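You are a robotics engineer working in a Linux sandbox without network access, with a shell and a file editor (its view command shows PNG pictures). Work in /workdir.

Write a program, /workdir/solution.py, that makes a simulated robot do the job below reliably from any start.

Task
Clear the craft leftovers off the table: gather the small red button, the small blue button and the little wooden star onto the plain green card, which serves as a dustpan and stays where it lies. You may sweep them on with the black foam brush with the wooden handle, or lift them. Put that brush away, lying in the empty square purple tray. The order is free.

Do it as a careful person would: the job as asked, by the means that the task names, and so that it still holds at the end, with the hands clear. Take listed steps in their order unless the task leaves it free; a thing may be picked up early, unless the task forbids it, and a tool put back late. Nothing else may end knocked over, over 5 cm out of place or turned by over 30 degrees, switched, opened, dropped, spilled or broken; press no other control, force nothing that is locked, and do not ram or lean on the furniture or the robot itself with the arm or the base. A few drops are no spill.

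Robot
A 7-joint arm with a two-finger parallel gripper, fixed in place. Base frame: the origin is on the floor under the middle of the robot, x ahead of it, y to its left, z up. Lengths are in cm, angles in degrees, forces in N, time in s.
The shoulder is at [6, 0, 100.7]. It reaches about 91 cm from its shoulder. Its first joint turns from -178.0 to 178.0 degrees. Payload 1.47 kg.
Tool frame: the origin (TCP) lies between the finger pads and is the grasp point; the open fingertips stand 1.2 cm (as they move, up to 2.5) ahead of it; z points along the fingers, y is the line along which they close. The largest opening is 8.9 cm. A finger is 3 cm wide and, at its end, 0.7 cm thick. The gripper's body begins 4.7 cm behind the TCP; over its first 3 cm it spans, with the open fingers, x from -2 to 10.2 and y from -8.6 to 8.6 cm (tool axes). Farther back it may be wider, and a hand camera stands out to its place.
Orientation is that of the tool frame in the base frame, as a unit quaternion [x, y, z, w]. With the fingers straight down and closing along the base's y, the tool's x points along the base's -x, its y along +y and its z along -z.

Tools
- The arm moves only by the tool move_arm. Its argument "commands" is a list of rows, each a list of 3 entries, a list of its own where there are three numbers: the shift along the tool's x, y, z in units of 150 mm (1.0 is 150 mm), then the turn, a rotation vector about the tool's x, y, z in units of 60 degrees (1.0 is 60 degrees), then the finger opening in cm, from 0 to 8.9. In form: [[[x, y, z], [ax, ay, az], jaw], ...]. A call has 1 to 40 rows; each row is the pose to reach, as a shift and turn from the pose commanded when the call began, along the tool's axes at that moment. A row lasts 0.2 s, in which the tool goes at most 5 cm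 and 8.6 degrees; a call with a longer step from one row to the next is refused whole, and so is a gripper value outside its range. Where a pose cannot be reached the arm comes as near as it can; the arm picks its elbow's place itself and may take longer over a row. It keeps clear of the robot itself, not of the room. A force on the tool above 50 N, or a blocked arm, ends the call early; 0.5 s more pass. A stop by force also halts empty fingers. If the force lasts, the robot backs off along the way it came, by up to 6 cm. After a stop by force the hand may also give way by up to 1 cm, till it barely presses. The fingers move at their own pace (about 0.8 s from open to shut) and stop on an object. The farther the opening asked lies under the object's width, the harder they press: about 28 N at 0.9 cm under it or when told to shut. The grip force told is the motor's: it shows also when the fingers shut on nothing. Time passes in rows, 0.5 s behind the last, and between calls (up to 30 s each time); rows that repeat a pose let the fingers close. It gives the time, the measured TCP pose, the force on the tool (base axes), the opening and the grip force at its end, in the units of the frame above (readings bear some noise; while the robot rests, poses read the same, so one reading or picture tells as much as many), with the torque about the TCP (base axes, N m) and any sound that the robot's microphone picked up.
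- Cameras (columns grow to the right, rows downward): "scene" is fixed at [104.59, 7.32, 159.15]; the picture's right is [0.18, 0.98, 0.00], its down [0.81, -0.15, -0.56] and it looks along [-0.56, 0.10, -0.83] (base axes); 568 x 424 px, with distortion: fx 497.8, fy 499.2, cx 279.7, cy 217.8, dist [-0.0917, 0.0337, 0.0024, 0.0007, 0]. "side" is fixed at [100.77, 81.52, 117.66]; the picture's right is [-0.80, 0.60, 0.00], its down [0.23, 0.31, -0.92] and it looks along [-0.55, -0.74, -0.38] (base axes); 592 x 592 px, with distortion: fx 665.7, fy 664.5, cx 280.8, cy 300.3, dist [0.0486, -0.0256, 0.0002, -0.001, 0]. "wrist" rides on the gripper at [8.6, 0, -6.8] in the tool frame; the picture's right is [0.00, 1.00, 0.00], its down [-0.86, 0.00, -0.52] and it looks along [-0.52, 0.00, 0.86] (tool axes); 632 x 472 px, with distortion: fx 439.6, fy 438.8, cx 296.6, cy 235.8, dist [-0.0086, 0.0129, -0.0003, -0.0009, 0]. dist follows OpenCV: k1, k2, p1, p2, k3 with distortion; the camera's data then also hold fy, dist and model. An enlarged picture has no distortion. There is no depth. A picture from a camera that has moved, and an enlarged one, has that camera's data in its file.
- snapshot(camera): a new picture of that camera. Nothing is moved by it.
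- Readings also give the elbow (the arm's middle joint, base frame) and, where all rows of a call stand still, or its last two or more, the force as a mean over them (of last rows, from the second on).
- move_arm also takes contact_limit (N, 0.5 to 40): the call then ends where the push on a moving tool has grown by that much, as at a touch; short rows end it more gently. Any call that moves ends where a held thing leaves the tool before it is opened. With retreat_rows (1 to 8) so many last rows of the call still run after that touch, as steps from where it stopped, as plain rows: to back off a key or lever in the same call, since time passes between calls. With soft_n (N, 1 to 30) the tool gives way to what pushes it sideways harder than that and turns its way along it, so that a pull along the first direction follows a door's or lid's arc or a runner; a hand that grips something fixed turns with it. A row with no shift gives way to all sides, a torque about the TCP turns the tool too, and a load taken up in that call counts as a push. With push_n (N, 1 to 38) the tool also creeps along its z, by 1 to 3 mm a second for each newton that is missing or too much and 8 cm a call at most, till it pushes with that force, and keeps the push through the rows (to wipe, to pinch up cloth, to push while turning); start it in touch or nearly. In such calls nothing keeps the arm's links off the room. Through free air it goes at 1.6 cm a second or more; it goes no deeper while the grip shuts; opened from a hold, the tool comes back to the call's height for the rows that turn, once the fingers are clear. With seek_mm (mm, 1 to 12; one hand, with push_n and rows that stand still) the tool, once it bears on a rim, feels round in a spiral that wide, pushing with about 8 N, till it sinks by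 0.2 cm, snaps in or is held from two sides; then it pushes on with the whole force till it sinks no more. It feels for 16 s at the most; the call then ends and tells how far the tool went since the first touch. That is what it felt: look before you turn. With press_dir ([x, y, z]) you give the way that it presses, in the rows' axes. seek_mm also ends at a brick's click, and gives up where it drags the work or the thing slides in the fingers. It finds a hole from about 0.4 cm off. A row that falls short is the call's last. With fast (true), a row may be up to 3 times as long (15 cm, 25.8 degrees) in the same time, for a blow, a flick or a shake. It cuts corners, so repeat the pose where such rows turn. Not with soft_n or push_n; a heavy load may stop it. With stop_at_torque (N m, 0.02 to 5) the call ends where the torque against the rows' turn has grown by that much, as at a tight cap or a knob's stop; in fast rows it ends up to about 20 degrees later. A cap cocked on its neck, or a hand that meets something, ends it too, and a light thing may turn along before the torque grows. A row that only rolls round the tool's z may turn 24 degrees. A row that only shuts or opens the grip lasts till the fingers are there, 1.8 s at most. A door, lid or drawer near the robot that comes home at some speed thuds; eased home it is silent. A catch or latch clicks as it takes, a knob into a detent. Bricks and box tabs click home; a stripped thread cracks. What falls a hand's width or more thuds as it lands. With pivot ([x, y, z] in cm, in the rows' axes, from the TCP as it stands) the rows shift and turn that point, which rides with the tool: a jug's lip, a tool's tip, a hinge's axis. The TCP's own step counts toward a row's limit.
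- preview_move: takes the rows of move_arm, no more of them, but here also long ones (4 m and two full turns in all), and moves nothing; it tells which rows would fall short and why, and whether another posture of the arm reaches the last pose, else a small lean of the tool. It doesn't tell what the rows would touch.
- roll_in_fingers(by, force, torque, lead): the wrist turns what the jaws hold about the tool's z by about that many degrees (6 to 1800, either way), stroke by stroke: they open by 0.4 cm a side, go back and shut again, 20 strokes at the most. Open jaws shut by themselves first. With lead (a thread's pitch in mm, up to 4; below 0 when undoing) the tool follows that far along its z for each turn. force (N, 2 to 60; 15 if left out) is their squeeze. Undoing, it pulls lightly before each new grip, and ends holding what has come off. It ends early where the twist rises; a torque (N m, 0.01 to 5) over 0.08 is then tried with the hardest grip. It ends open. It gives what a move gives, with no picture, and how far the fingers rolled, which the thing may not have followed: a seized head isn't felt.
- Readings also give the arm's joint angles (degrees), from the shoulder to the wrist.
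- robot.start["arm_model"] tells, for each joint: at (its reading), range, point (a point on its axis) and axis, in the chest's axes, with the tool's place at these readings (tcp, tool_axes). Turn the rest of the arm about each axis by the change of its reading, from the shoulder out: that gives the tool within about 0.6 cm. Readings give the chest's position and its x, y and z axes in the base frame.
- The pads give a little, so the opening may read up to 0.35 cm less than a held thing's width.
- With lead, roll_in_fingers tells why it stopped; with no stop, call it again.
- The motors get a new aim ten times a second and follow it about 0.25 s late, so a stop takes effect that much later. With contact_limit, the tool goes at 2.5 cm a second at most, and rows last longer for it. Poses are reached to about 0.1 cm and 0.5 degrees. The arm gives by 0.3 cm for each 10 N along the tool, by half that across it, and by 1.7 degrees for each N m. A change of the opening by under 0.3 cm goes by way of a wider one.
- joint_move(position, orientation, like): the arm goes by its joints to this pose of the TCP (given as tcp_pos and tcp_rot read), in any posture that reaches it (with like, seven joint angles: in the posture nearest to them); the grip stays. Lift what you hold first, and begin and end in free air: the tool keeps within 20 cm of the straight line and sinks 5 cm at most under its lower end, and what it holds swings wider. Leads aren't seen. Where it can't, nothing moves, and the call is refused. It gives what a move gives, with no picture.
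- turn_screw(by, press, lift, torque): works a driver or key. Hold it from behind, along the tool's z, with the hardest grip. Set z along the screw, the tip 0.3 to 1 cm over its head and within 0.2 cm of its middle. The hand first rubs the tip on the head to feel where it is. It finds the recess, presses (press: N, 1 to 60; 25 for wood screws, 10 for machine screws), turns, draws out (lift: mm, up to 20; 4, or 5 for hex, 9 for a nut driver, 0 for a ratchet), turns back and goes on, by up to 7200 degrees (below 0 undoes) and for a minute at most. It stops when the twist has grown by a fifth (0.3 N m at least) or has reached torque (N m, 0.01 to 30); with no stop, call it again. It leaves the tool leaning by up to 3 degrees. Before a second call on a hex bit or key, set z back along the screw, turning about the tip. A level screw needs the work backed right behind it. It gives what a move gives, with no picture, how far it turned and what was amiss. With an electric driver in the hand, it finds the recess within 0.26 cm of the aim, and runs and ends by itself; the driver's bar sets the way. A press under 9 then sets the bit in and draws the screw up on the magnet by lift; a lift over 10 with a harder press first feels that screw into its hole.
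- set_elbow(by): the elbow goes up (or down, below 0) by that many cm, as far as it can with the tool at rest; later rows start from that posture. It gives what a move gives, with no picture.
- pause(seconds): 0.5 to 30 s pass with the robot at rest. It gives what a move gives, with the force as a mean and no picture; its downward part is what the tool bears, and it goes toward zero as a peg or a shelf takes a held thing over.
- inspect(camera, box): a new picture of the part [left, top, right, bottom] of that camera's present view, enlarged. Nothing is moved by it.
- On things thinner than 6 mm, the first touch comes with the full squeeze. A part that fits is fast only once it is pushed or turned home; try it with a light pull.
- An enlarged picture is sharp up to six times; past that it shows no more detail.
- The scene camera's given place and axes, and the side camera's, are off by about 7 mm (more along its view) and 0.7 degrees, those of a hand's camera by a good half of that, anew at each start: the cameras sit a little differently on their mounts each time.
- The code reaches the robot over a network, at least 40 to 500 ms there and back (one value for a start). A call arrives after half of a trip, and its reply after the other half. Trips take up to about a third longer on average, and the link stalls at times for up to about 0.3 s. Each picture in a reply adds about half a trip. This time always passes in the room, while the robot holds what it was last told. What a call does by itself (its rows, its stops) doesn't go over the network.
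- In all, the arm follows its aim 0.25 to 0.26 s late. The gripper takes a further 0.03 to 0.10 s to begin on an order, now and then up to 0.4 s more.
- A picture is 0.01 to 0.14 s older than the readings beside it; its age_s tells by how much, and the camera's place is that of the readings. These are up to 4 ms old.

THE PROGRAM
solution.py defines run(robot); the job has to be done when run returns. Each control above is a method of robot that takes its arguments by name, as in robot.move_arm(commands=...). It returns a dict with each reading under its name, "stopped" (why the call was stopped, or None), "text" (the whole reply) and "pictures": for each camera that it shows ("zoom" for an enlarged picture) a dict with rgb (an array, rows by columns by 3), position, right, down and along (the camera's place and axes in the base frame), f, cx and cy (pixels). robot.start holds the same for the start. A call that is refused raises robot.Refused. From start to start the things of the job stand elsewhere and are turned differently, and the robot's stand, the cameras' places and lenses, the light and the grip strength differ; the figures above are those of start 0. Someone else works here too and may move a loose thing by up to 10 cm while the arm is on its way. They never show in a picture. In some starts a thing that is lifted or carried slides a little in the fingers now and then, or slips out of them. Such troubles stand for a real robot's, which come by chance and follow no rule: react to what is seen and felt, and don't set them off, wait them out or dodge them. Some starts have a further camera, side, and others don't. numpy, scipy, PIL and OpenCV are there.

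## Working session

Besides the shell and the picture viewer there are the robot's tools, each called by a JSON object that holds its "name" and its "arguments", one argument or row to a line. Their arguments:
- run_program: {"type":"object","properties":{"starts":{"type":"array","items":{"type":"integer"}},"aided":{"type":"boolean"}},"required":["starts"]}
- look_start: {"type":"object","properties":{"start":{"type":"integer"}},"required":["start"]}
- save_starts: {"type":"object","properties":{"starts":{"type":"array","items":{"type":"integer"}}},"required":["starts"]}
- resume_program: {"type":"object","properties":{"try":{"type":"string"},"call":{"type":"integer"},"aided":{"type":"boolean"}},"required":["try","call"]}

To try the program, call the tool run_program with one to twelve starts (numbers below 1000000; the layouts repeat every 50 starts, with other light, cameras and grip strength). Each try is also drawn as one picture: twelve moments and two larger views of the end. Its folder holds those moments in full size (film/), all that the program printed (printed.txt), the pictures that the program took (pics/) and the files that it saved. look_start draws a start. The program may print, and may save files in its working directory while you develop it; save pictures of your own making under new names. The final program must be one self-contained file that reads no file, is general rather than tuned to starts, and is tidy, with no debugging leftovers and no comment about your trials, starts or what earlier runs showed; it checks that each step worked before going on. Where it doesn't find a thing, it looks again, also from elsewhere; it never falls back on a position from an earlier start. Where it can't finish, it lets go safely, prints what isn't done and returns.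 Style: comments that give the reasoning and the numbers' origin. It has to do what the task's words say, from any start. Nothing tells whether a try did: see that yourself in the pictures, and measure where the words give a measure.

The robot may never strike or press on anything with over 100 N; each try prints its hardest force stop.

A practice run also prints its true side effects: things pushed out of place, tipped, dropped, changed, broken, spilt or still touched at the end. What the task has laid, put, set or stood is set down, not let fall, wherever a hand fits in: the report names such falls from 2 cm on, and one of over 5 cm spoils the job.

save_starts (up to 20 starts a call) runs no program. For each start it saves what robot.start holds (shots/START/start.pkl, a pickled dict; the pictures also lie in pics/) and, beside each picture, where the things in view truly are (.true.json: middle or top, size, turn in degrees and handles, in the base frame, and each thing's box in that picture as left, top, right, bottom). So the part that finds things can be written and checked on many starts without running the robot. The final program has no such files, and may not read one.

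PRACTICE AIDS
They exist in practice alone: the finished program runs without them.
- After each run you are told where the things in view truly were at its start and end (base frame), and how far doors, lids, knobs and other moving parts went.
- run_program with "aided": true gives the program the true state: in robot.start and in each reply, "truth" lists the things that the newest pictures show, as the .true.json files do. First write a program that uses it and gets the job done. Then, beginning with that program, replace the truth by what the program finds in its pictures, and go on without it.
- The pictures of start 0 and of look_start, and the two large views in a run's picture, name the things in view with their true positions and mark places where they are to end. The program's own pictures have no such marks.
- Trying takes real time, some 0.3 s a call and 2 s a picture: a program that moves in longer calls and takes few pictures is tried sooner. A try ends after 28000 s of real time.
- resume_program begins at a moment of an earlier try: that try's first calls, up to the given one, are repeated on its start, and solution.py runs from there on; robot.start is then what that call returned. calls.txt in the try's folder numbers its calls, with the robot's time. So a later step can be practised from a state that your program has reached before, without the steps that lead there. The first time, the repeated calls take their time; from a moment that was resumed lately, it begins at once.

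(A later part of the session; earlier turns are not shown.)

View /workdir/dev/s1.png

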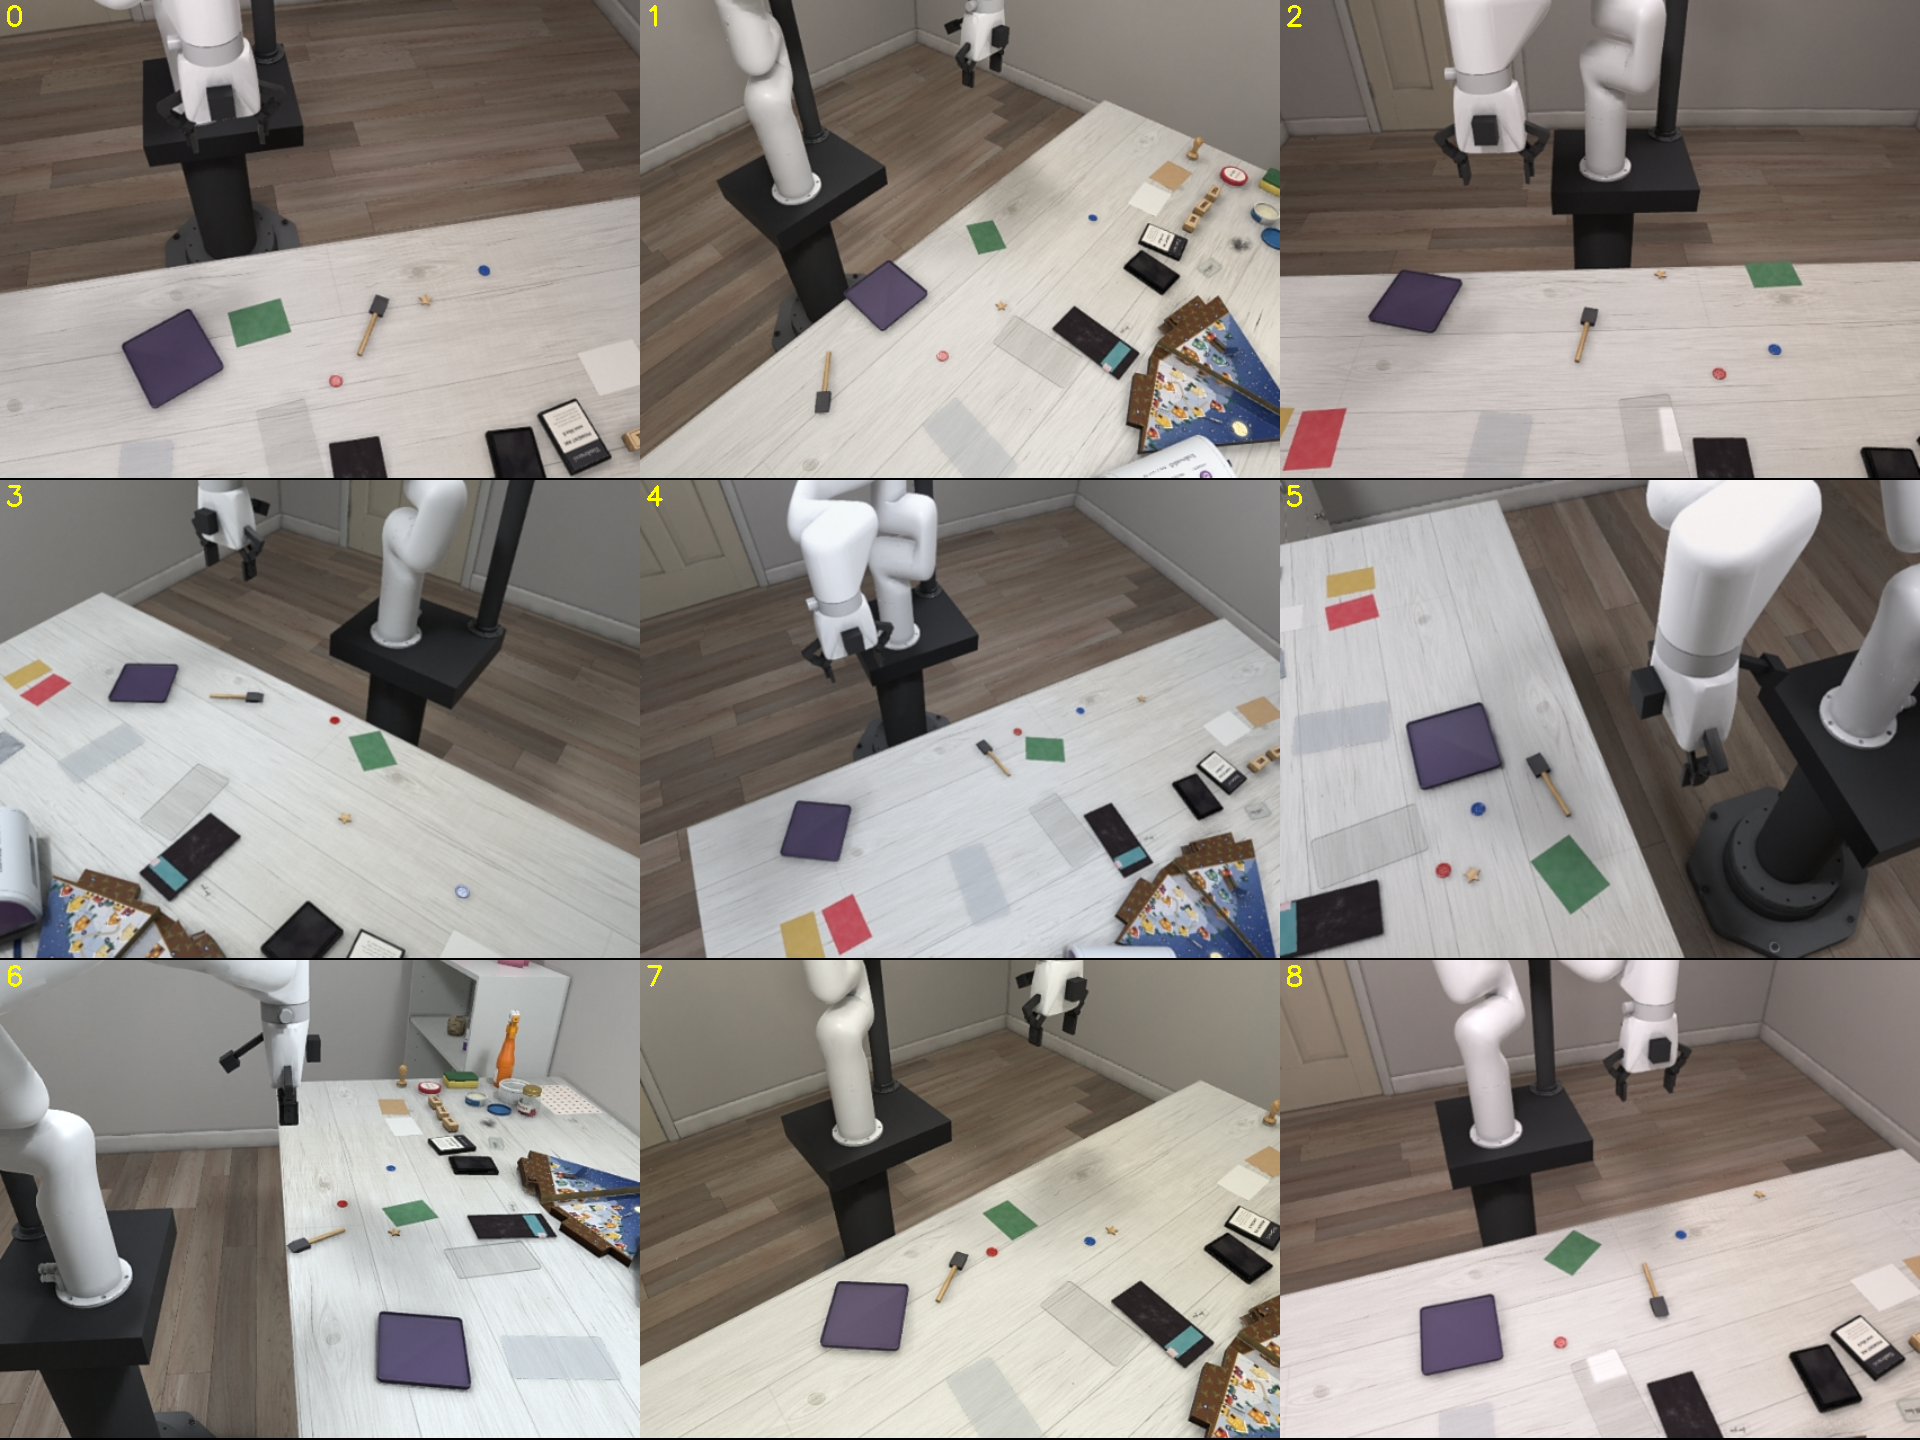

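View /workdir/dev/s2.png

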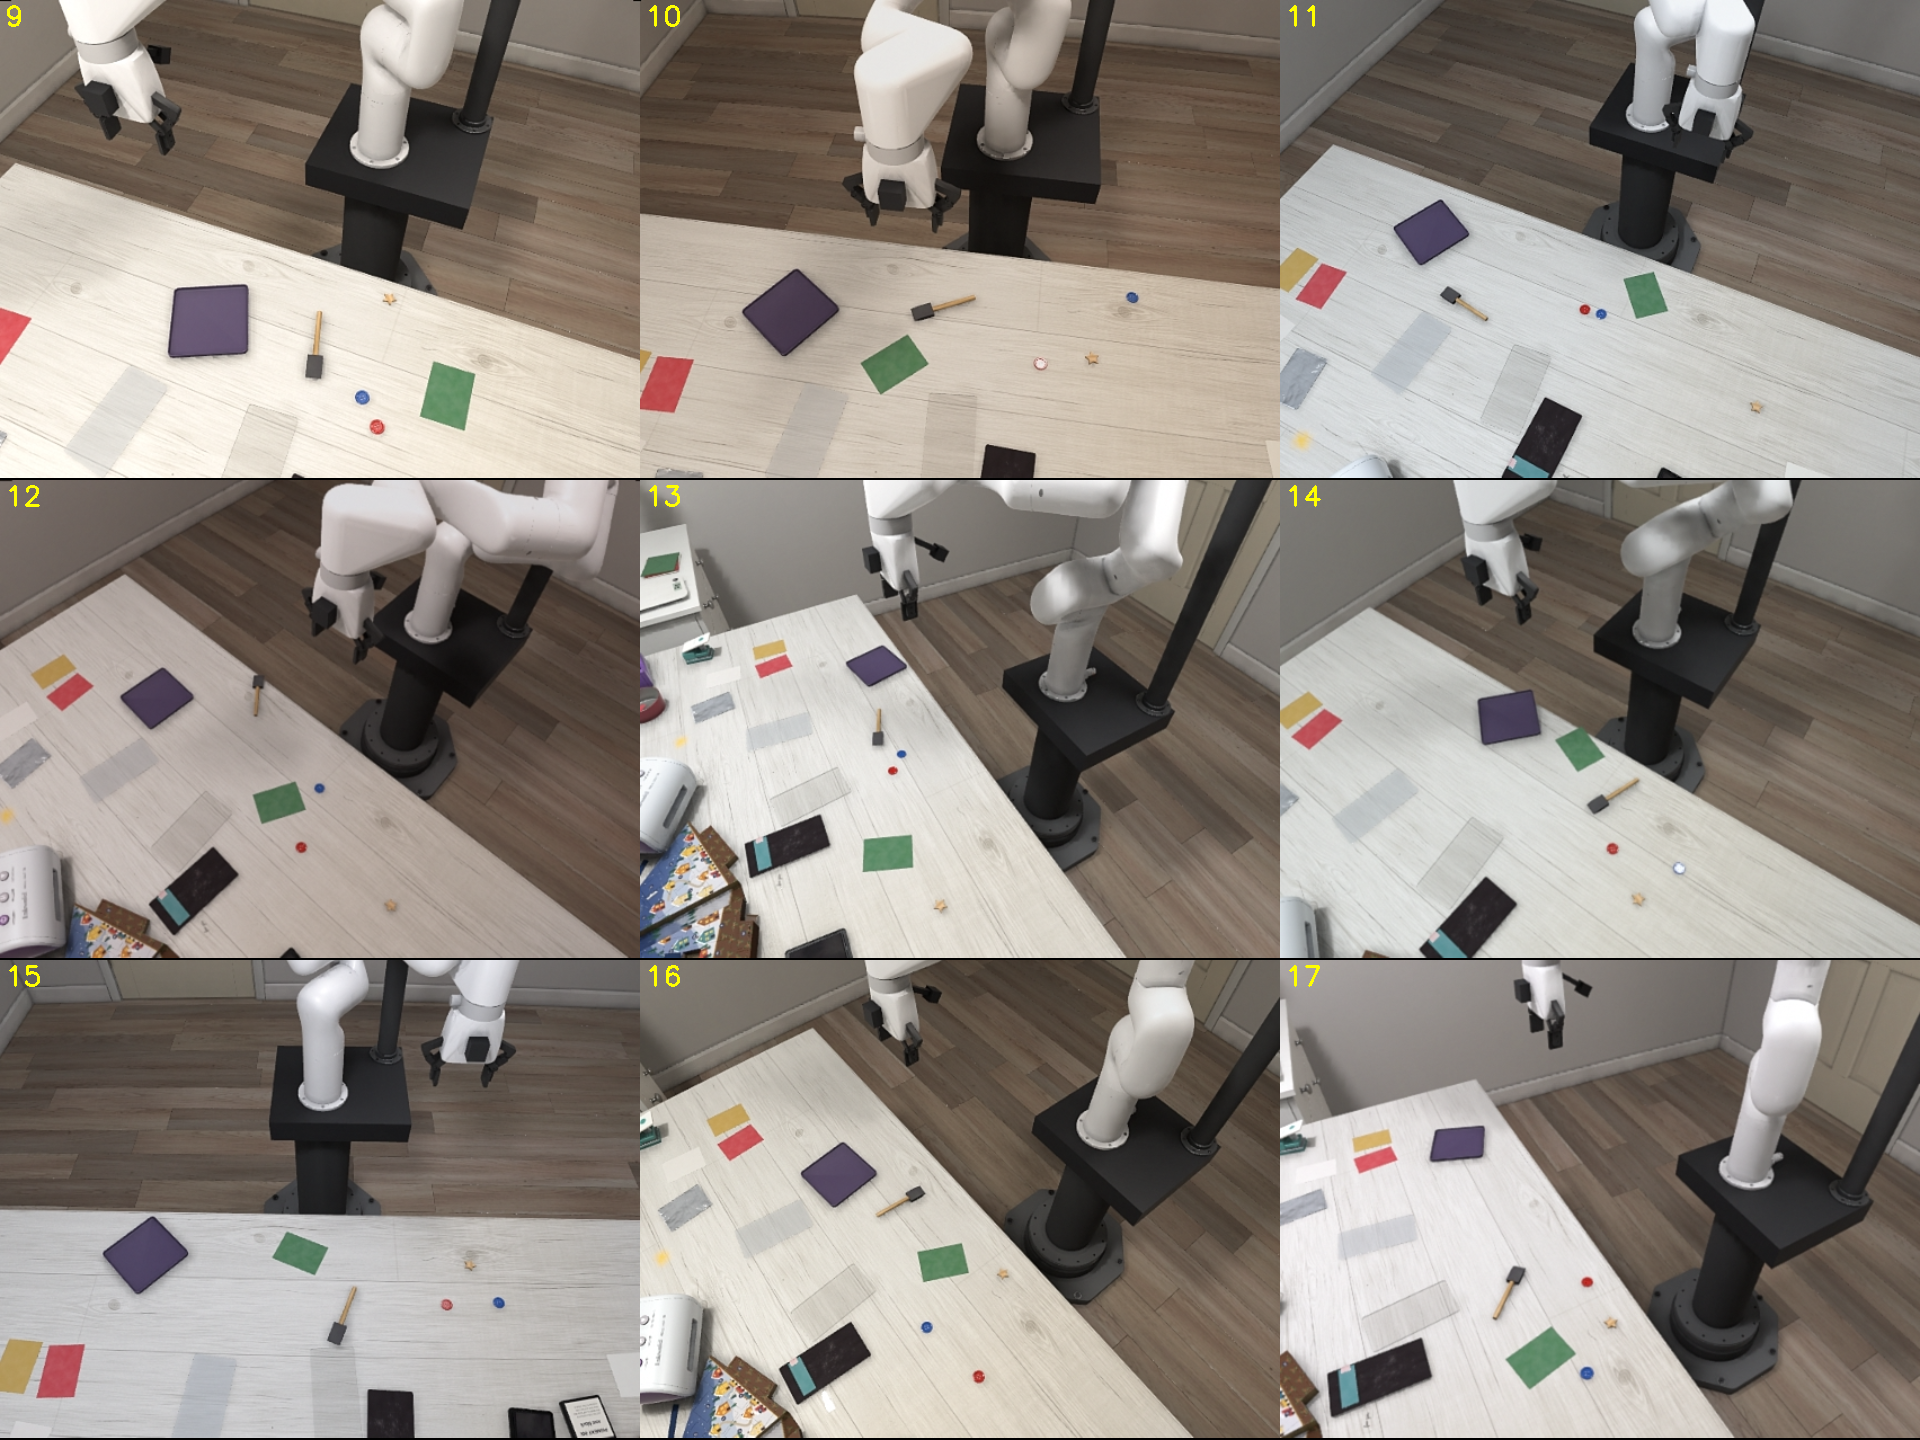

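View /workdir/dev/w1.png

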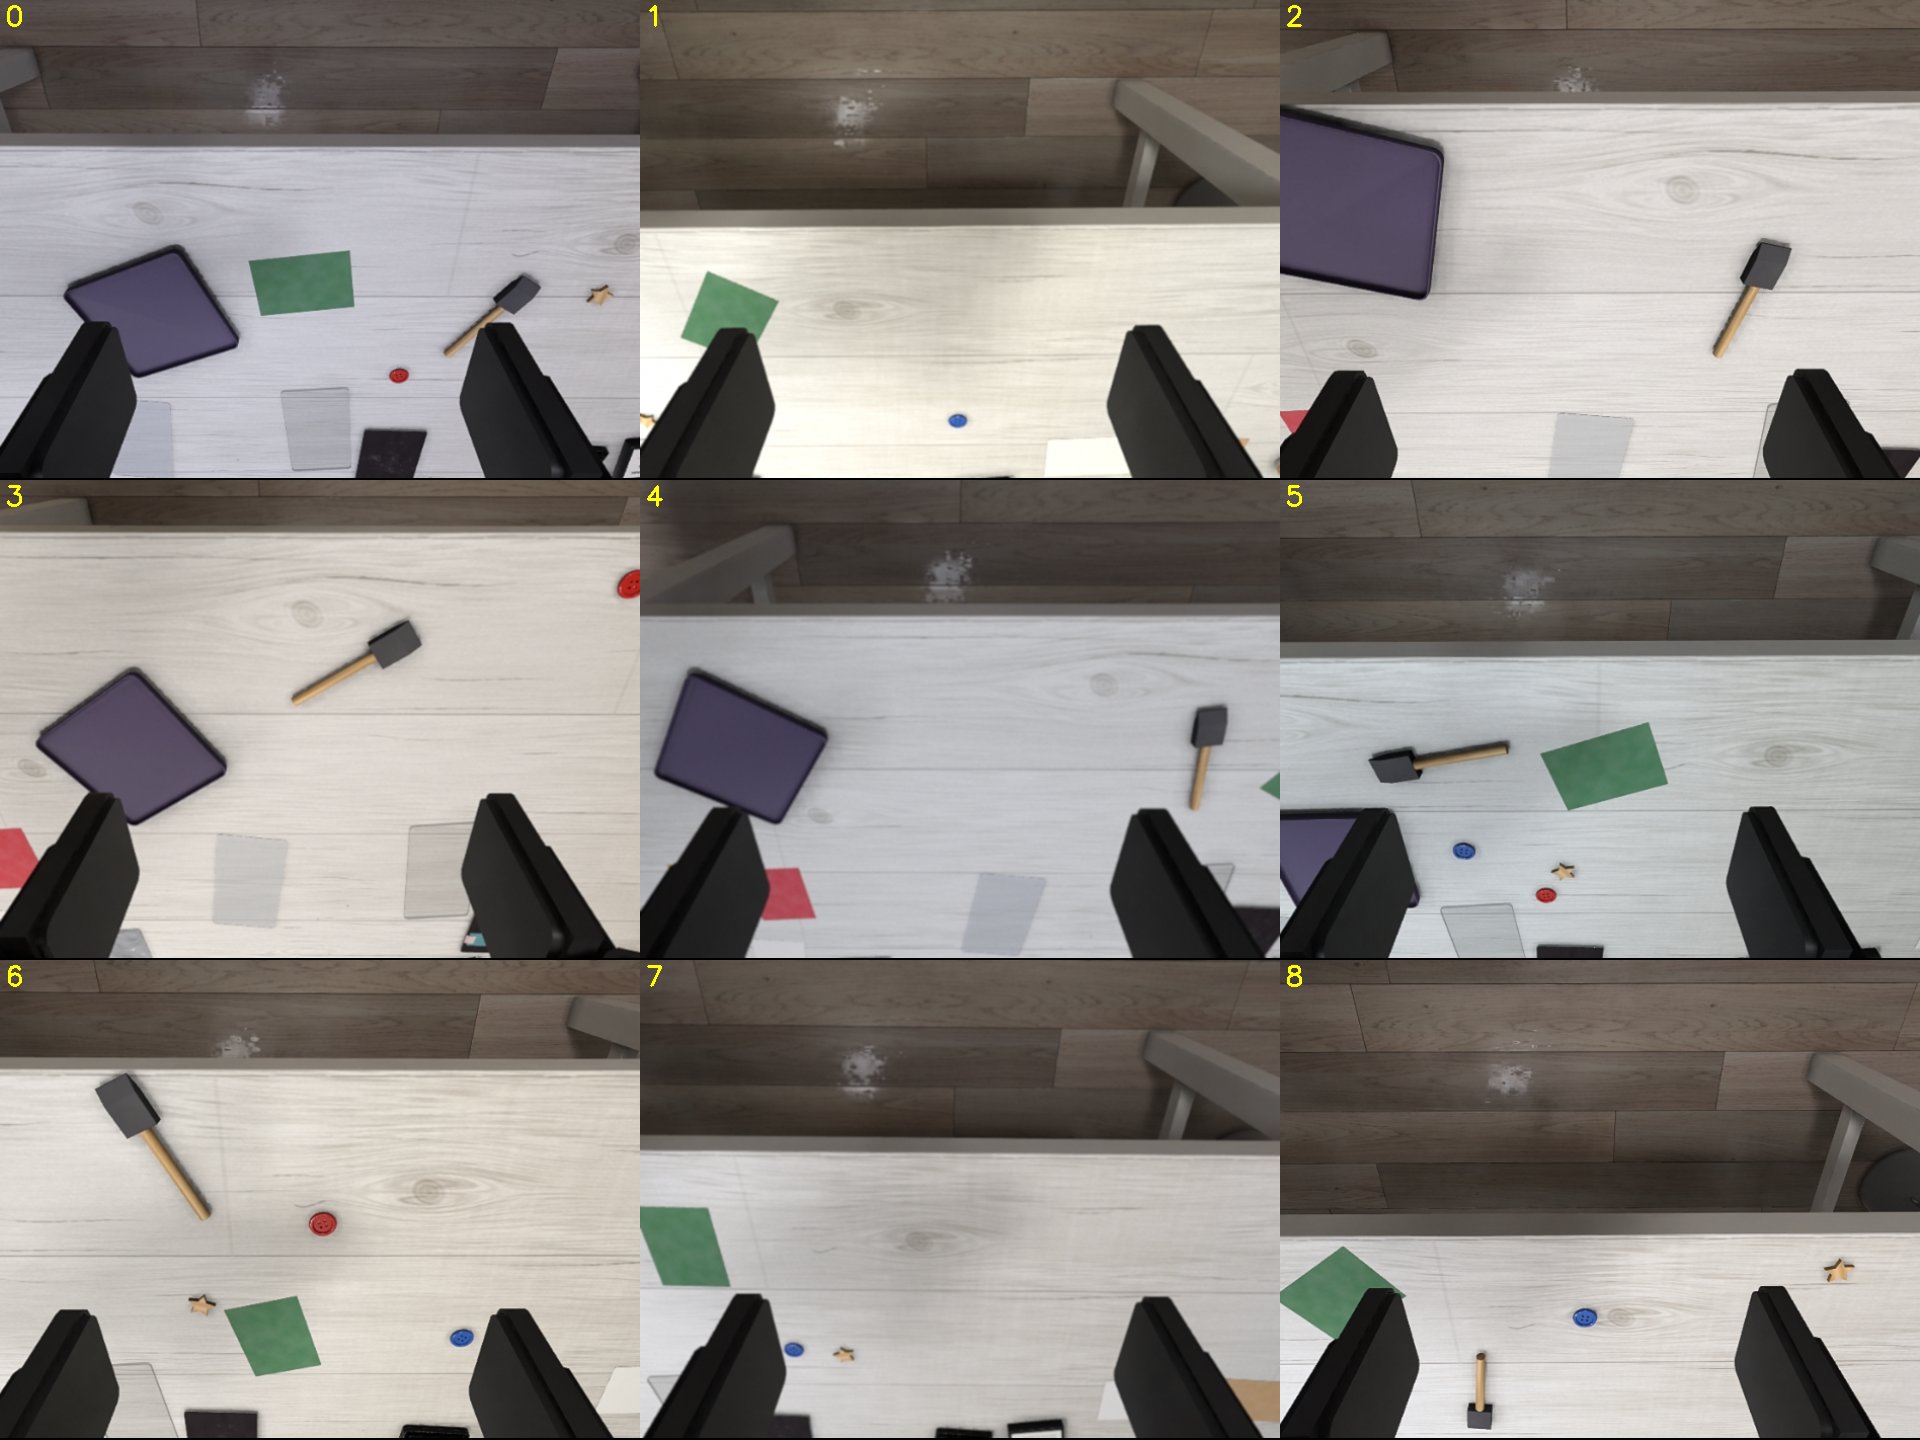

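```bash
cd /workdir; python3 -c "
import pickle,numpy as np
np.set_printoptions(precision=3,suppress=True,linewidth=200)
from scipy.spatial.transform import Rotation as R
for s in range(20):
    d=pickle.load(open(f'shots/{s}/start.pkl','rb'))
    p=d['pictures']['wrist']; Rm=R.from_quat(d['tcp_rot']).as_matrix()
    print(s,d['joint angles'],d['elbow'],Rm.T@(p['position']-d['tcp_pos']),Rm.T@p['along'],p['f'],p['rgb'].shape,d['finger_gap'])
"
```

```text
0 [91.4, -44.0, -61.9, 120.0, -37.9, 85.7, -138.6] [10.96, -18.76, 123.61] [ 8.64   0.033 -6.85 ] [-0.519 -0.     0.855] 439.6 (472, 632, 3) 8.89
1 [52.5, 0.7, 1.0, 108.9, 0.0, 70.4, -126.5] [9.4, 4.37, 129.87] [ 8.66  0.   -6.81] [-0.518 -0.001  0.855] 439.6 (472, 632, 3) 8.88
2 [-39.3, -6.3, 13.0, 120.6, 1.6, 65.5, 153.0] [8.3, -0.31, 130.25] [ 8.65 -0.02 -6.81] [-0.517  0.001  0.856] 439.6 (472, 632, 3) 8.85
3 [-38.8, -13.9, 12.1, 121.7, 3.0, 71.9, 152.0] [5.07, 1.98, 130.44] [ 8.63  0.01 -6.81] [-0.517 -0.001  0.856] 439.6 (472, 632, 3) 8.9
4 [-41.3, -13.5, 10.1, 120.8, 2.4, 72.5, 147.8] [5.26, 1.82, 130.33] [ 8.66  0.   -6.81] [-0.515 -0.001  0.857] 439.6 (472, 632, 3) 8.91
5 [92.5, -41.2, -64.9, 125.3, -37.5, 78.1, -136.5] [11.61, -17.54, 124.26] [ 8.68  -0.017 -6.8  ] [-0.518  0.     0.856] 439.6 (472, 632, 3) 8.88
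6 [72.0, -26.2, -42.0, 132.7, -18.5, 68.4, -140.0] [6.23, -10.09, 128.65] [ 8.67 -0.01 -6.8 ] [-0.517  0.001  0.856] 439.6 (472, 632, 3) 8.86
7 [44.5, -5.4, 1.0, 114.1, 0.1, 71.3, -134.5] [7.89, 1.96, 130.5] [ 8.66  0.01 -6.81] [-0.518  0.     0.856] 439.6 (472, 632, 3) 8.86
8 [44.2, -18.0, 0.1, 135.2, 0.0, 62.8, -135.7] [3.07, -2.77, 130.2] [ 8.66 -0.01 -6.81] [-0.518  0.     0.856] 439.6 (472, 632, 3) 8.87
9 [-37.3, -1.0, 0.2, 113.3, 0.0, 67.7, 142.8] [9.48, -2.82, 130.13] [ 8.67  0.04 -6.82] [-0.517 -0.002  0.856] 439.6 (472, 632, 3) 8.88
10 [-68.8, -8.9, 49.7, 126.7, 7.9, 59.3, 156.6] [9.11, 2.58, 130.16] [ 8.61  0.   -6.78] [-0.516 -0.     0.856] 439.6 (472, 632, 3) 8.89
11 [50.0, -28.7, -13.9, 146.3, -7.5, 61.9, -138.7] [0.94, -8.2, 128.99] [ 8.66 -0.02 -6.82] [-0.517  0.002  0.856] 439.6 (472, 632, 3) 8.87
12 [86.8, 61.8, -117.7, 120.1, 51.8, 96.7, 137.2] [12.0, 24.12, 116.53] [ 8.68  0.03 -6.8 ] [-0.517 -0.     0.856] 439.6 (472, 632, 3) 8.87
13 [-100.5, -43.4, 60.8, 116.4, 36.9, 88.7, 130.9] [13.71, 16.93, 123.86] [ 8.66 -0.03 -6.81] [-0.516  0.     0.856] 439.6 (472, 632, 3) 8.89
14 [-103.8, -46.1, 63.3, 120.5, 40.2, 85.8, 126.7] [14.97, 18.02, 122.74] [ 8.65  0.02 -6.83] [-0.516  0.     0.857] 439.6 (472, 632, 3) 8.91
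15 [51.7, -27.0, 0.7, 141.0, 0.3, 66.0, -127.8] [0.53, -6.61, 129.12] [ 8.676  0.01  -6.827] [-0.517  0.     0.856] 439.6 (472, 632, 3) 8.86
16 [-40.3, 1.8, -2.4, 115.6, 0.1, 62.6, 137.3] [10.6, -4.21, 129.7] [ 8.66 -0.02 -6.81] [-0.517 -0.002  0.856] 439.6 (472, 632, 3) 8.88
17 [-43.3, 0.7, -0.7, 107.2, 0.0, 72.0, 136.0] [10.09, -3.73, 129.67] [ 8.67  0.02 -6.8 ] [-0.517 -0.     0.856] 439.6 (472, 632, 3) 8.87
18 [104.6, -34.6, -86.6, 115.2, -36.8, 71.2, -147.8] [15.36, -14.55, 124.91] [ 8.666 -0.017 -6.837] [-0.516  0.     0.857] 439.6 (472, 632, 3) 8.86
19 [65.1, -40.7, -41.1, 127.0, -25.4, 86.3, -146.7] [2.27, -16.07, 125.52] [ 8.63  0.02 -6.81] [-0.517 -0.002  0.856] 439.6 (472, 632, 3) 8.9
```

```bash
cd /workdir; cat > dev/lib0.py <<'E'
import numpy as np, cv2, pickle, time
from scipy.spatial.transform import Rotation as Rot
np.set_printoptions(precision=3,suppress=True,linewidth=200)
def ori(xy,yaw=None,tilt=0):
    az=np.arctan2(xy[1],xy[0]-6)
    yaw=az if yaw is None else np.radians(yaw)
    R=Rot.from_euler('z',yaw)*Rot.from_euler('x',np.pi)
    return Rot.from_rotvec(np.radians(tilt)*np.array([np.sin(az),-np.cos(az),0]))*R
class A:
    def __init__(s,robot): s.r=robot; s.last=robot.start; s.jaw=8.9
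    @property
    def p(s): return np.array(s.last['tcp_pos'])
    @property
    def R(s): return Rot.from_quat(s.last['tcp_rot'])
    def go(s,p=None,R=None,jaw=None,step=4.0,hold=0,**k):
        p=s.p if p is None else np.array(p,float); R=s.R if R is None else R
        if jaw is not None: s.jaw=jaw
        d=s.R.inv().apply(p-s.p); w=(s.R.inv()*R).as_rotvec(degrees=True)
        n=int(max(1,np.ceil(np.linalg.norm(d)/step),np.ceil(np.linalg.norm(w)/7.5)))
        rows=[[list(d*i/n/15),list(w*i/n/60),s.jaw] for i in list(range(1,n+1))+[n]*hold]
        s.last=s.r.move_arm(commands=rows,**k); return s.last
    def say(s,t):
        l=s.last; print(t,'t',l['clock'],l['tcp_pos'],l['tcp_rot'],'F',l['contact_force'],'gap',l['finger_gap'],l['gripper_force'],l.get('joint angles'),l['stopped'])
E
cat dev/lib0.py > solution.py; cat >> solution.py <<'E'
def run(robot):
    a=A(robot)
    a.last=robot.joint_move(position=[50,0,102],orientation=[1,0,0,0],like=[0,0,0,110,0,70,0]); print(a.last['text']); print(a.last.keys())
    a.go([55,0,102],jaw=8.9); print(a.last['text']); print(a.last.keys(), list(a.last.get('pictures',{})))
    r=robot.snapshot(camera='wrist'); print(r['text'], r.keys())
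    r=robot.preview_move(commands=[[[1,0,0],[0,0,0],8.9],[[2,0,0],[0,0,0],8.9]]); print(r)
    xy=[56,28]
    for jaw,tilt in [(3.6,0),(2.2,0),(0.7,0),(6,0),(3.6,10),(3.6,20),(3.6,30),(3.6,40)]:
        a.go([*xy,81],ori(xy,tilt=tilt),jaw=jaw,hold=2); a.say(f'above {jaw} {tilt}')
        a.go([*xy,77],contact_limit=3,step=0.2); a.say('  touch')
        a.last=robot.pause(seconds=0.5); a.say('  pause')
        if jaw==3.6 and tilt in(0,30): robot.inspect(camera='side',box=[130,300,330,500])
        a.go([*xy,81])
    for xy in [(53,-25),(72,-22),(72,10),(53,45)]:
        a.go([*xy,81.5],ori(xy),jaw=3.6,hold=1); a.say(f'above')
        a.go([*xy,77.5],contact_limit=3,step=0.2); a.say('  touch')
        a.go([*xy,83])
E
```

```text
(no output)
```

{"name": "run_program", "arguments": {
  "starts": [0]
}}

```text
start 0: the program ran to its end; ended at 114 s after 50 calls; force stops 0; side effects: none; picture: runs/002_start0/film.png
truly, at the start (base frame, cm): button middle [59.8, 46.4, 76.2], turned -106.0 degrees; card blank middle [62.5, 6.2, 76.0], turned 7.0 degrees; button middle [74.7, 16.6, 76.2], turned 21.0 degrees; wooden star middle [63.6, 34.5, 76.2], turned 2.0 degrees; foam paste brush middle [66.5, 24.2, 76.4], turned -33.0 degrees; die tray middle [66.3, -8.2, 76.5], turned -67.0 degrees
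truly, at the end (base frame, cm): button middle [59.8, 46.4, 76.2], turned -106.0 degrees; card blank middle [62.5, 6.2, 76.0], turned 7.0 degrees; button middle [74.7, 16.6, 76.2], turned 21.0 degrees; wooden star middle [63.6, 34.5, 76.2], turned 2.0 degrees; foam paste brush middle [66.5, 24.2, 76.4], turned -33.0 degrees; die tray middle [66.3, -8.2, 76.5], turned -67.0 degrees; card front middle [81.0, 61.5, 76.0], turned -87.0 degrees; ink pad lid middle [90.0, 49.5, 76.6], turned -81.0 degrees; ink pad middle [92.0, 39.7, 76.7], turned -96.0 degrees; card front middle [81.0, 74.0, 76.0], turned -94.0 degrees; wooden stamp middle [92.5, 59.0, 77.2], turned -84.0 degrees
t
  pause t 66.1 [55.97, 27.97, 78.89] [0.935, 0.243, 0.25, -0.067] F [0.2, 0.3, 0.4] gap 3.61 0.1 [27.1, 26.1, -0.4, 130.1, -14.4, -6.3, 12.4] None
above 3.6 40 t 69.8 [56.06, 28.05, 80.95] [0.909, 0.237, 0.332, -0.086] F [0.6, 0.3, -0.1] gap 3.61 0.1 [36.0, 25.8, -9.6, 135.4, -11.9, -21.6, 12.3] None
  touch t 73.4 [56.04, 28.02, 78.84] [0.909, 0.237, 0.331, -0.086] F [0.6, -0.2, 0.6] gap 3.61 0.0 [36.3, 29.6, -9.7, 134.7, -11.1, -24.5, 12.0] stopped in row 13: the force on the tool changed by as much as was asked; the commanded pose now lies on the row's line, as far along as the tool got
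  pause t 74.9 [56.06, 28.02, 78.84] [0.909, 0.237, 0.332, -0.086] F [0.2, 0.1, -0.4] gap 3.61 0.1 [36.3, 29.6, -9.8, 134.7, -11.1, -24.6, 12.0] None
above t 80.0 [53.16, -25.15, 81.74] [0.971, -0.241, 0.0, 0.001] F [0.4, -0.1, -0.6] gap 3.61 0.1 [-50.7, 25.4, 24.5, 112.1, -14.6, 45.4, 9.9] None
  touch t 84.9 [52.93, -24.89, 78.46] [0.971, -0.241, 0.0, 0.001] F [0.0, 0.0, 0.4] gap 3.61 0.0 [-49.4, 28.5, 22.7, 113.7, -16.5, 40.9, 11.3] stopped in row 19: the force on the tool changed by as much as was asked; the commanded pose now lies on the row's line, as far along as the tool got
above t 88.6 [72.33, -22.26, 81.59] [0.987, -0.162, 0.0, -0.001] F [-0.3, -1.2, 0.0] gap 3.61 0.1 [-28.4, 59.9, 20.4, 52.8, -18.6, 69.9, 7.4] None
  touch t 93.5 [71.98, -21.79, 78.46] [0.987, -0.162, 0.0, 0.0] F [-1.0, 1.1, 1.3] gap 3.61 0.2 [-28.6, 60.4, 19.8, 57.2, -18.9, 65.1, 8.3] stopped in row 19: the force on the tool changed by as much as was asked; the commanded pose now lies on the row's line, as far along as the tool got
above t 97.8 [71.86, 9.87, 81.59] [0.997, 0.076, -0.001, 0.0] F [0.0, -0.5, 0.4] gap 3.61 0.0 [-8.5, 51.7, 27.2, 70.1, -23.5, 63.7, 11.4] None
  touch t 102.5 [71.88, 9.87, 78.45] [0.997, 0.076, -0.001, 0.0] F [0.2, -0.1, 0.7] gap 3.61 0.2 [-8.1, 54.2, 26.1, 70.8, -24.2, 60.4, 11.8] stopped in row 18: the force on the tool changed by as much as was asked; the commanded pose now lies on the row's line, as far along as the tool got
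above t 107.4 [52.72, 45.08, 81.54] [0.928, 0.372, -0.003, 0.002] F [0.3, -0.3, 0.3] gap 3.61 0.0 [20.8, 50.4, 34.8, 76.0, -29.7, 63.1, 15.8] None
  touch t 112.0 [53.12, 44.9, 78.47] [0.929, 0.371, -0.003, 0.002] F [-0.1, 0.1, 0.5] gap 3.61 0.1 [21.3, 53.1, 33.3, 76.1, -30.6, 60.1, 15.8] stopped in row 18: the force on the tool changed by as much as was asked; the commanded pose now lies on the row's line, as far along as the tool got
```

```bash
cd /workdir; ls runs/002_start0 runs/002_start0/pics | head -40; head -c 6500 runs/002_start0/printed.txt | cut -c1-330; head -8 runs/002_start0/calls.txt | cut -c1-200
```

```text
runs/002_start0:
calls.txt
film
film.png
pics
printed.txt
solution.py

runs/002_start0/pics:
000_scene.json
000_scene.png
000_side.json
000_side.png
000_wrist.json
000_wrist.png
004_wrist.json
004_wrist.png
010_zoom.json
010_zoom.png
041_zoom.json
041_zoom.png
clock: 3.7
tcp_pos: [50.01, 0.01, 101.99]
tcp_rot: [1.0, -0.001, 0.001, 0.001]
contact_force: [-0.3, -0.3, 0.3]
torque: [0.01, -0.04, 0.03]
finger_gap: 8.89
gripper_force: 0.1
joint angles: [2.1, -7.3, -1.9, 116.2, -0.4, 71.0, 0.4]
elbow: [7.7, -0.28, 130.28]
chest position: [-0.0, 0.01, 100.73]
chest axes: [[1.0, 0.0, 0.0001], [0.0, 1.0, 0.0], [-0.0001, 0.0, 1.0]]
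dict_keys(['stopped', 'text', 'clock', 'tcp_pos', 'tcp_rot', 'contact_force', 'torque', 'finger_gap', 'gripper_force', 'joint angles', 'elbow', 'chest position', 'chest axes', 'pictures'])
clock: 5.1
tcp_pos: [54.99, 0.01, 101.94]
tcp_rot: [1.0, 0.0, 0.0, 0.001]
contact_force: [0.1, -0.2, 1.4]
torque: [0.02, -0.01, 0.01]
finger_gap: 8.89
gripper_force: 0.1
joint angles: [2.0, 2.3, -2.0, 105.5, 0.0, 72.2, 0.1]
elbow: [12.58, -0.08, 129.91]
joints allow a turn about the tool's z of: [170.0, -170.0]
chest position: [-0.0, 0.01, 100.73]
chest axes: [[1.0, 0.0, 0.0], [0.0, 1.0, 0.0], [0.0, 0.0, 1.0]]
dict_keys(['stopped', 'text', 'clock', 'tcp_pos', 'tcp_rot', 'contact_force', 'torque', 'finger_gap', 'gripper_force', 'joint angles', 'elbow', "joints allow a turn about the tool's z of", 'chest position', 'chest axes', 'pictures']) []
taken dict_keys(['stopped', 'text', 'taken', 'pictures'])
{'stopped': None, 'text': 'would fall short: row 2 (row 2: the arm is stretched; short by 11.9 cm and 0.0 degrees; no clear posture reaches the last pose from here)', 'would fall short': 'row 2 (row 2: the arm is stretched; short by 11.9 cm and 0.0 degrees; no clear posture reaches the last pose from here)', 'pictures': {}}
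above 3.6 0 t 9.4 [55.99, 27.96, 81.18] [0.968, 0.251, 0.0, -0.003] F [0.1, 0.2, 0.4] gap 3.63 0.1 [19.8, 30.6, 10.6, 102.6, -6.9, 47.4, 4.5] None
  touch t 13.7 [56.01, 28.07, 78.46] [0.968, 0.251, 0.0, -0.003] F [-0.1, 1.4, 1.3] gap 3.63 0.1 [20.3, 33.5, 10.1, 102.9, -7.6, 44.2, 5.1] stopped in row 15: the force on the tool changed by as much as was asked; the commanded pose now lies on the row's line, as far along as the tool got
  pause t 15.1 [56.02, 28.09, 78.46] [0.968, 0.251, 0.0, -0.003] F [0.0, 0.7, -0.3] gap 3.63 0.0 [20.3, 33.5, 10.1, 102.9, -7.6, 44.2, 5.0] None
above 2.2 0 t 18.6 [56.03, 27.98, 81.05] [0.967, 0.256, -0.002, 0.001] F [0.3, -0.2, -0.2] gap 2.24 0.1 [20.1, 30.9, 10.4, 102.1, -7.4, 47.8, 4.4] None
  touch t 22.6 [56.1, 28.08, 78.54] [0.967, 0.256, -0.002, 0.001] F [0.1, 0.5, -0.3] gap 2.24 0.1 [20.5, 33.7, 10.0, 102.4, -8.0, 44.8, 4.9] stopped in row 15: the force on the tool changed by as much as was asked; the commanded pose now lies on the row's line, as far along as the tool got
  pause t 24.1 [56.09, 28.08, 78.54] [0.967, 0.256, -0.002, 0.001] F [0.2, 0.3, 0.4] gap 2.24 0.0 [20.5, 33.7, 10.0, 102.4, -8.0, 44.9, 4.9] None
above 0.7 0 t 27.0 [56.0, 28.02, 81.02] [0.968, 0.251, 0.003, 0.003] F [-0.1, 0.5, 0.7] gap 0.71 0.0 [20.4, 30.7, 10.2, 102.6, -7.6, 47.2, 5.3] None
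  touch t 31.1 [55.98, 28.07, 78.5] [0.968, 0.251, 0.002, 0.003] F [-0.2, 0.4, 0.6] gap 0.71 0.1 [20.7, 33.3, 9.7, 103.0, -8.3, 44.2, 5.7] stopped in row 15: the force on the tool changed by as much as was asked; the commanded pose now lies on the row's line, as far along as the tool got
  pause t 32.5 [55.97, 28.06, 78.5] [0.968, 0.251, 0.003, 0.003] F [0.1, 0.8, 0.3] gap 0.71 0.1 [20.7, 33.3, 9.7, 103.1, -8.3, 44.1, 5.7] None
above 6 0 t 35.5 [56.09, 27.88, 81.02] [0.968, 0.25, 0.0, -0.002] F [0.7, 0.0, -0.7] gap 6.01 0.0 [19.8, 30.8, 10.5, 102.5, -7.0, 47.3, 4.5] None
  touch t 40.0 [56.02, 27.95, 78.13] [0.968, 0.251, 0.0, -0.002] F [-0.2, 0.3, 0.2] gap 6.01 0.2 [20.3, 33.8, 9.9, 103.1, -7.7, 43.8, 5.1] stopped in row 18: the force on the tool changed by as much as was asked; the commanded pose now lies on the row's line, as far along as the tool got
  pause t 41.5 [56.03, 27.95, 78.13] [0.968, 0.251, 0.0, -0.002] F [0.3, -0.4, 1.3] gap 6.01 0.0 [20.2, 33.8, 10.0, 103.1, -7.7, 43.7, 5.1] None
above 3.6 10 t 44.6 [55.87, 27.98, 81.04] [0.963, 0.254, 0.084, -0.022] F [0.1, -0.1, 0.2] gap 3.61 0.0 [19.4, 25.6, 10.3, 114.1, -8.2, 31.0, 5.4] None
  touch t 48.5 [55.9, 27.96, 78.66] [0.963, 0.254, 0.083, -0.022] F [-0.2, 0.2, 0.2] gap 3.61 0.0 [19.9, 28.5, 9.5, 114.1, -9.1, 28.0, 6.0] stopped in row 14: the force on the tool changed by as much as was asked; the commanded pose now lies on the row's line, as far along as the tool got
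  pause t 49.9 [55.91, 27.98, 78.66] [0.963, 0.254, 0.084, -0.022] F [-0.5, 0.8, -0.3] gap 3.61 0.0 [19.9, 28.5, 9.5, 114.1, -9.1, 28.0, 6.0] None
above 3.6 20 t 52.9 [56.05, 27.99, 80.94] [0.953, 0.248, 0.168, -0.043] F [-1.0, 0.1, 0.4] gap 3.61 0.0 [20.3, 23.2, 8.2, 123.1, -10.9, 14.2, 8.2] None
  touch t 56.4 [56.0, 28.09, 78.8] [0.953, 0.248, 0.168, -0.043] F [-0.5, -0.2, 0.3] gap 3.61 0.1 [21.6, 26.1, 6.8, 122.9, -12.0, 11.4, 9.3] stopped in row 13: the force on the tool changed by as much as was asked; the commanded pose now lies on the row's line, as far along as the tool got
  pause t 57.8 [56.01, 28.09, 78.8] [0.953, 0.248, 0.168, -0.043] F [-0.9, 0.4, 0.4] gap 3.61 0.0 [21.6, 26.1, 6.8, 122.9, -12.0, 11.4, 9.4] None
above 3.6 30 t 61.0 [56.0, 27.99, 80.94] [0.935, 0.243, 0.25, -0.067] F [-0.5, 0.2, -0.4] gap 3.61 0.0 [25.2, 22.8, 1.7, 130.4, -14.4, -3.3, 12.0] None
  touch t 64.7 [55.96, 27.95, 78.89] [0.935, 0.243, 0.25, -0.067] F [0.8, 0.2, 0.7] gap 3.61 0.4 [27.2, 26.1, -0.5, 130.1, -14.4, -6.3, 12.4] stopped in row 13: the force on the tool changed by as much as was asked; the commanded pose now lies on the row's line, as far along as the tool got
  pause t 66.1 [55.97, 27.97, 78.89] [0.935, 0.243, 0.25, -0.067] F [0.2, 0.3, 0.4] gap 3.61 0.1 [27.1, 26.1, -0.4, 130.1, -14.4, -6.3, 12.4] None
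above 3.6 40 t 69.8 [56.06, 28.05, 80.95] [0.909, 0.237, 0.332, -0.086] F [0.6, 0.3, -0.1] gap 3.61 0.1 [36.0, 25.8, -9.6, 135.4, -11.9, -21.6, 12.3] None
  touch t 73.4 [56.04, 28.02, 78.84] [0.909, 0.237, 0.331, -0.086] F [0.6, -0.2, 0.6] gap 3.61 0.0 [36.3, 29.6, -9.7, 134.7, -11.1, -24.5, 12.0] stopped in row 13: the force on the tool changed by as much as was asked; the commanded pose now lies on the row's line, as far along as the tool got
  pause t 74.9 [56.06, 28.02, 78.84] [0.909, 0.237, 0.332, -0.086] F [0.2, 0.1, -0.4] gap 3.61 0.1 [36.3, 29.6, -9.8, 134.7, -11.1, -24.6, 12.0] None
above t 80.0 [53.16, -25.15, 81.74] [0.971, -0.241, 0.0, 0.001] F [0.4, -0.1, -0.6] gap 3.61 0.1 [-50.7, 25.4, 24.5, 112.1, -14.6, 45.4, 9.9] None
  touch t 84.9 [52.93, -24.89, 78.46] [0.971, -0.241, 0.0, 0
1 3.7 s joint_move
2 5.1 s move_arm
3 5.5 s snapshot
4 6.3 s preview_move
5 9.4 s move_arm
6 13.7 s move_arm
7 15.1 s pause
8 15.6 s inspect
```

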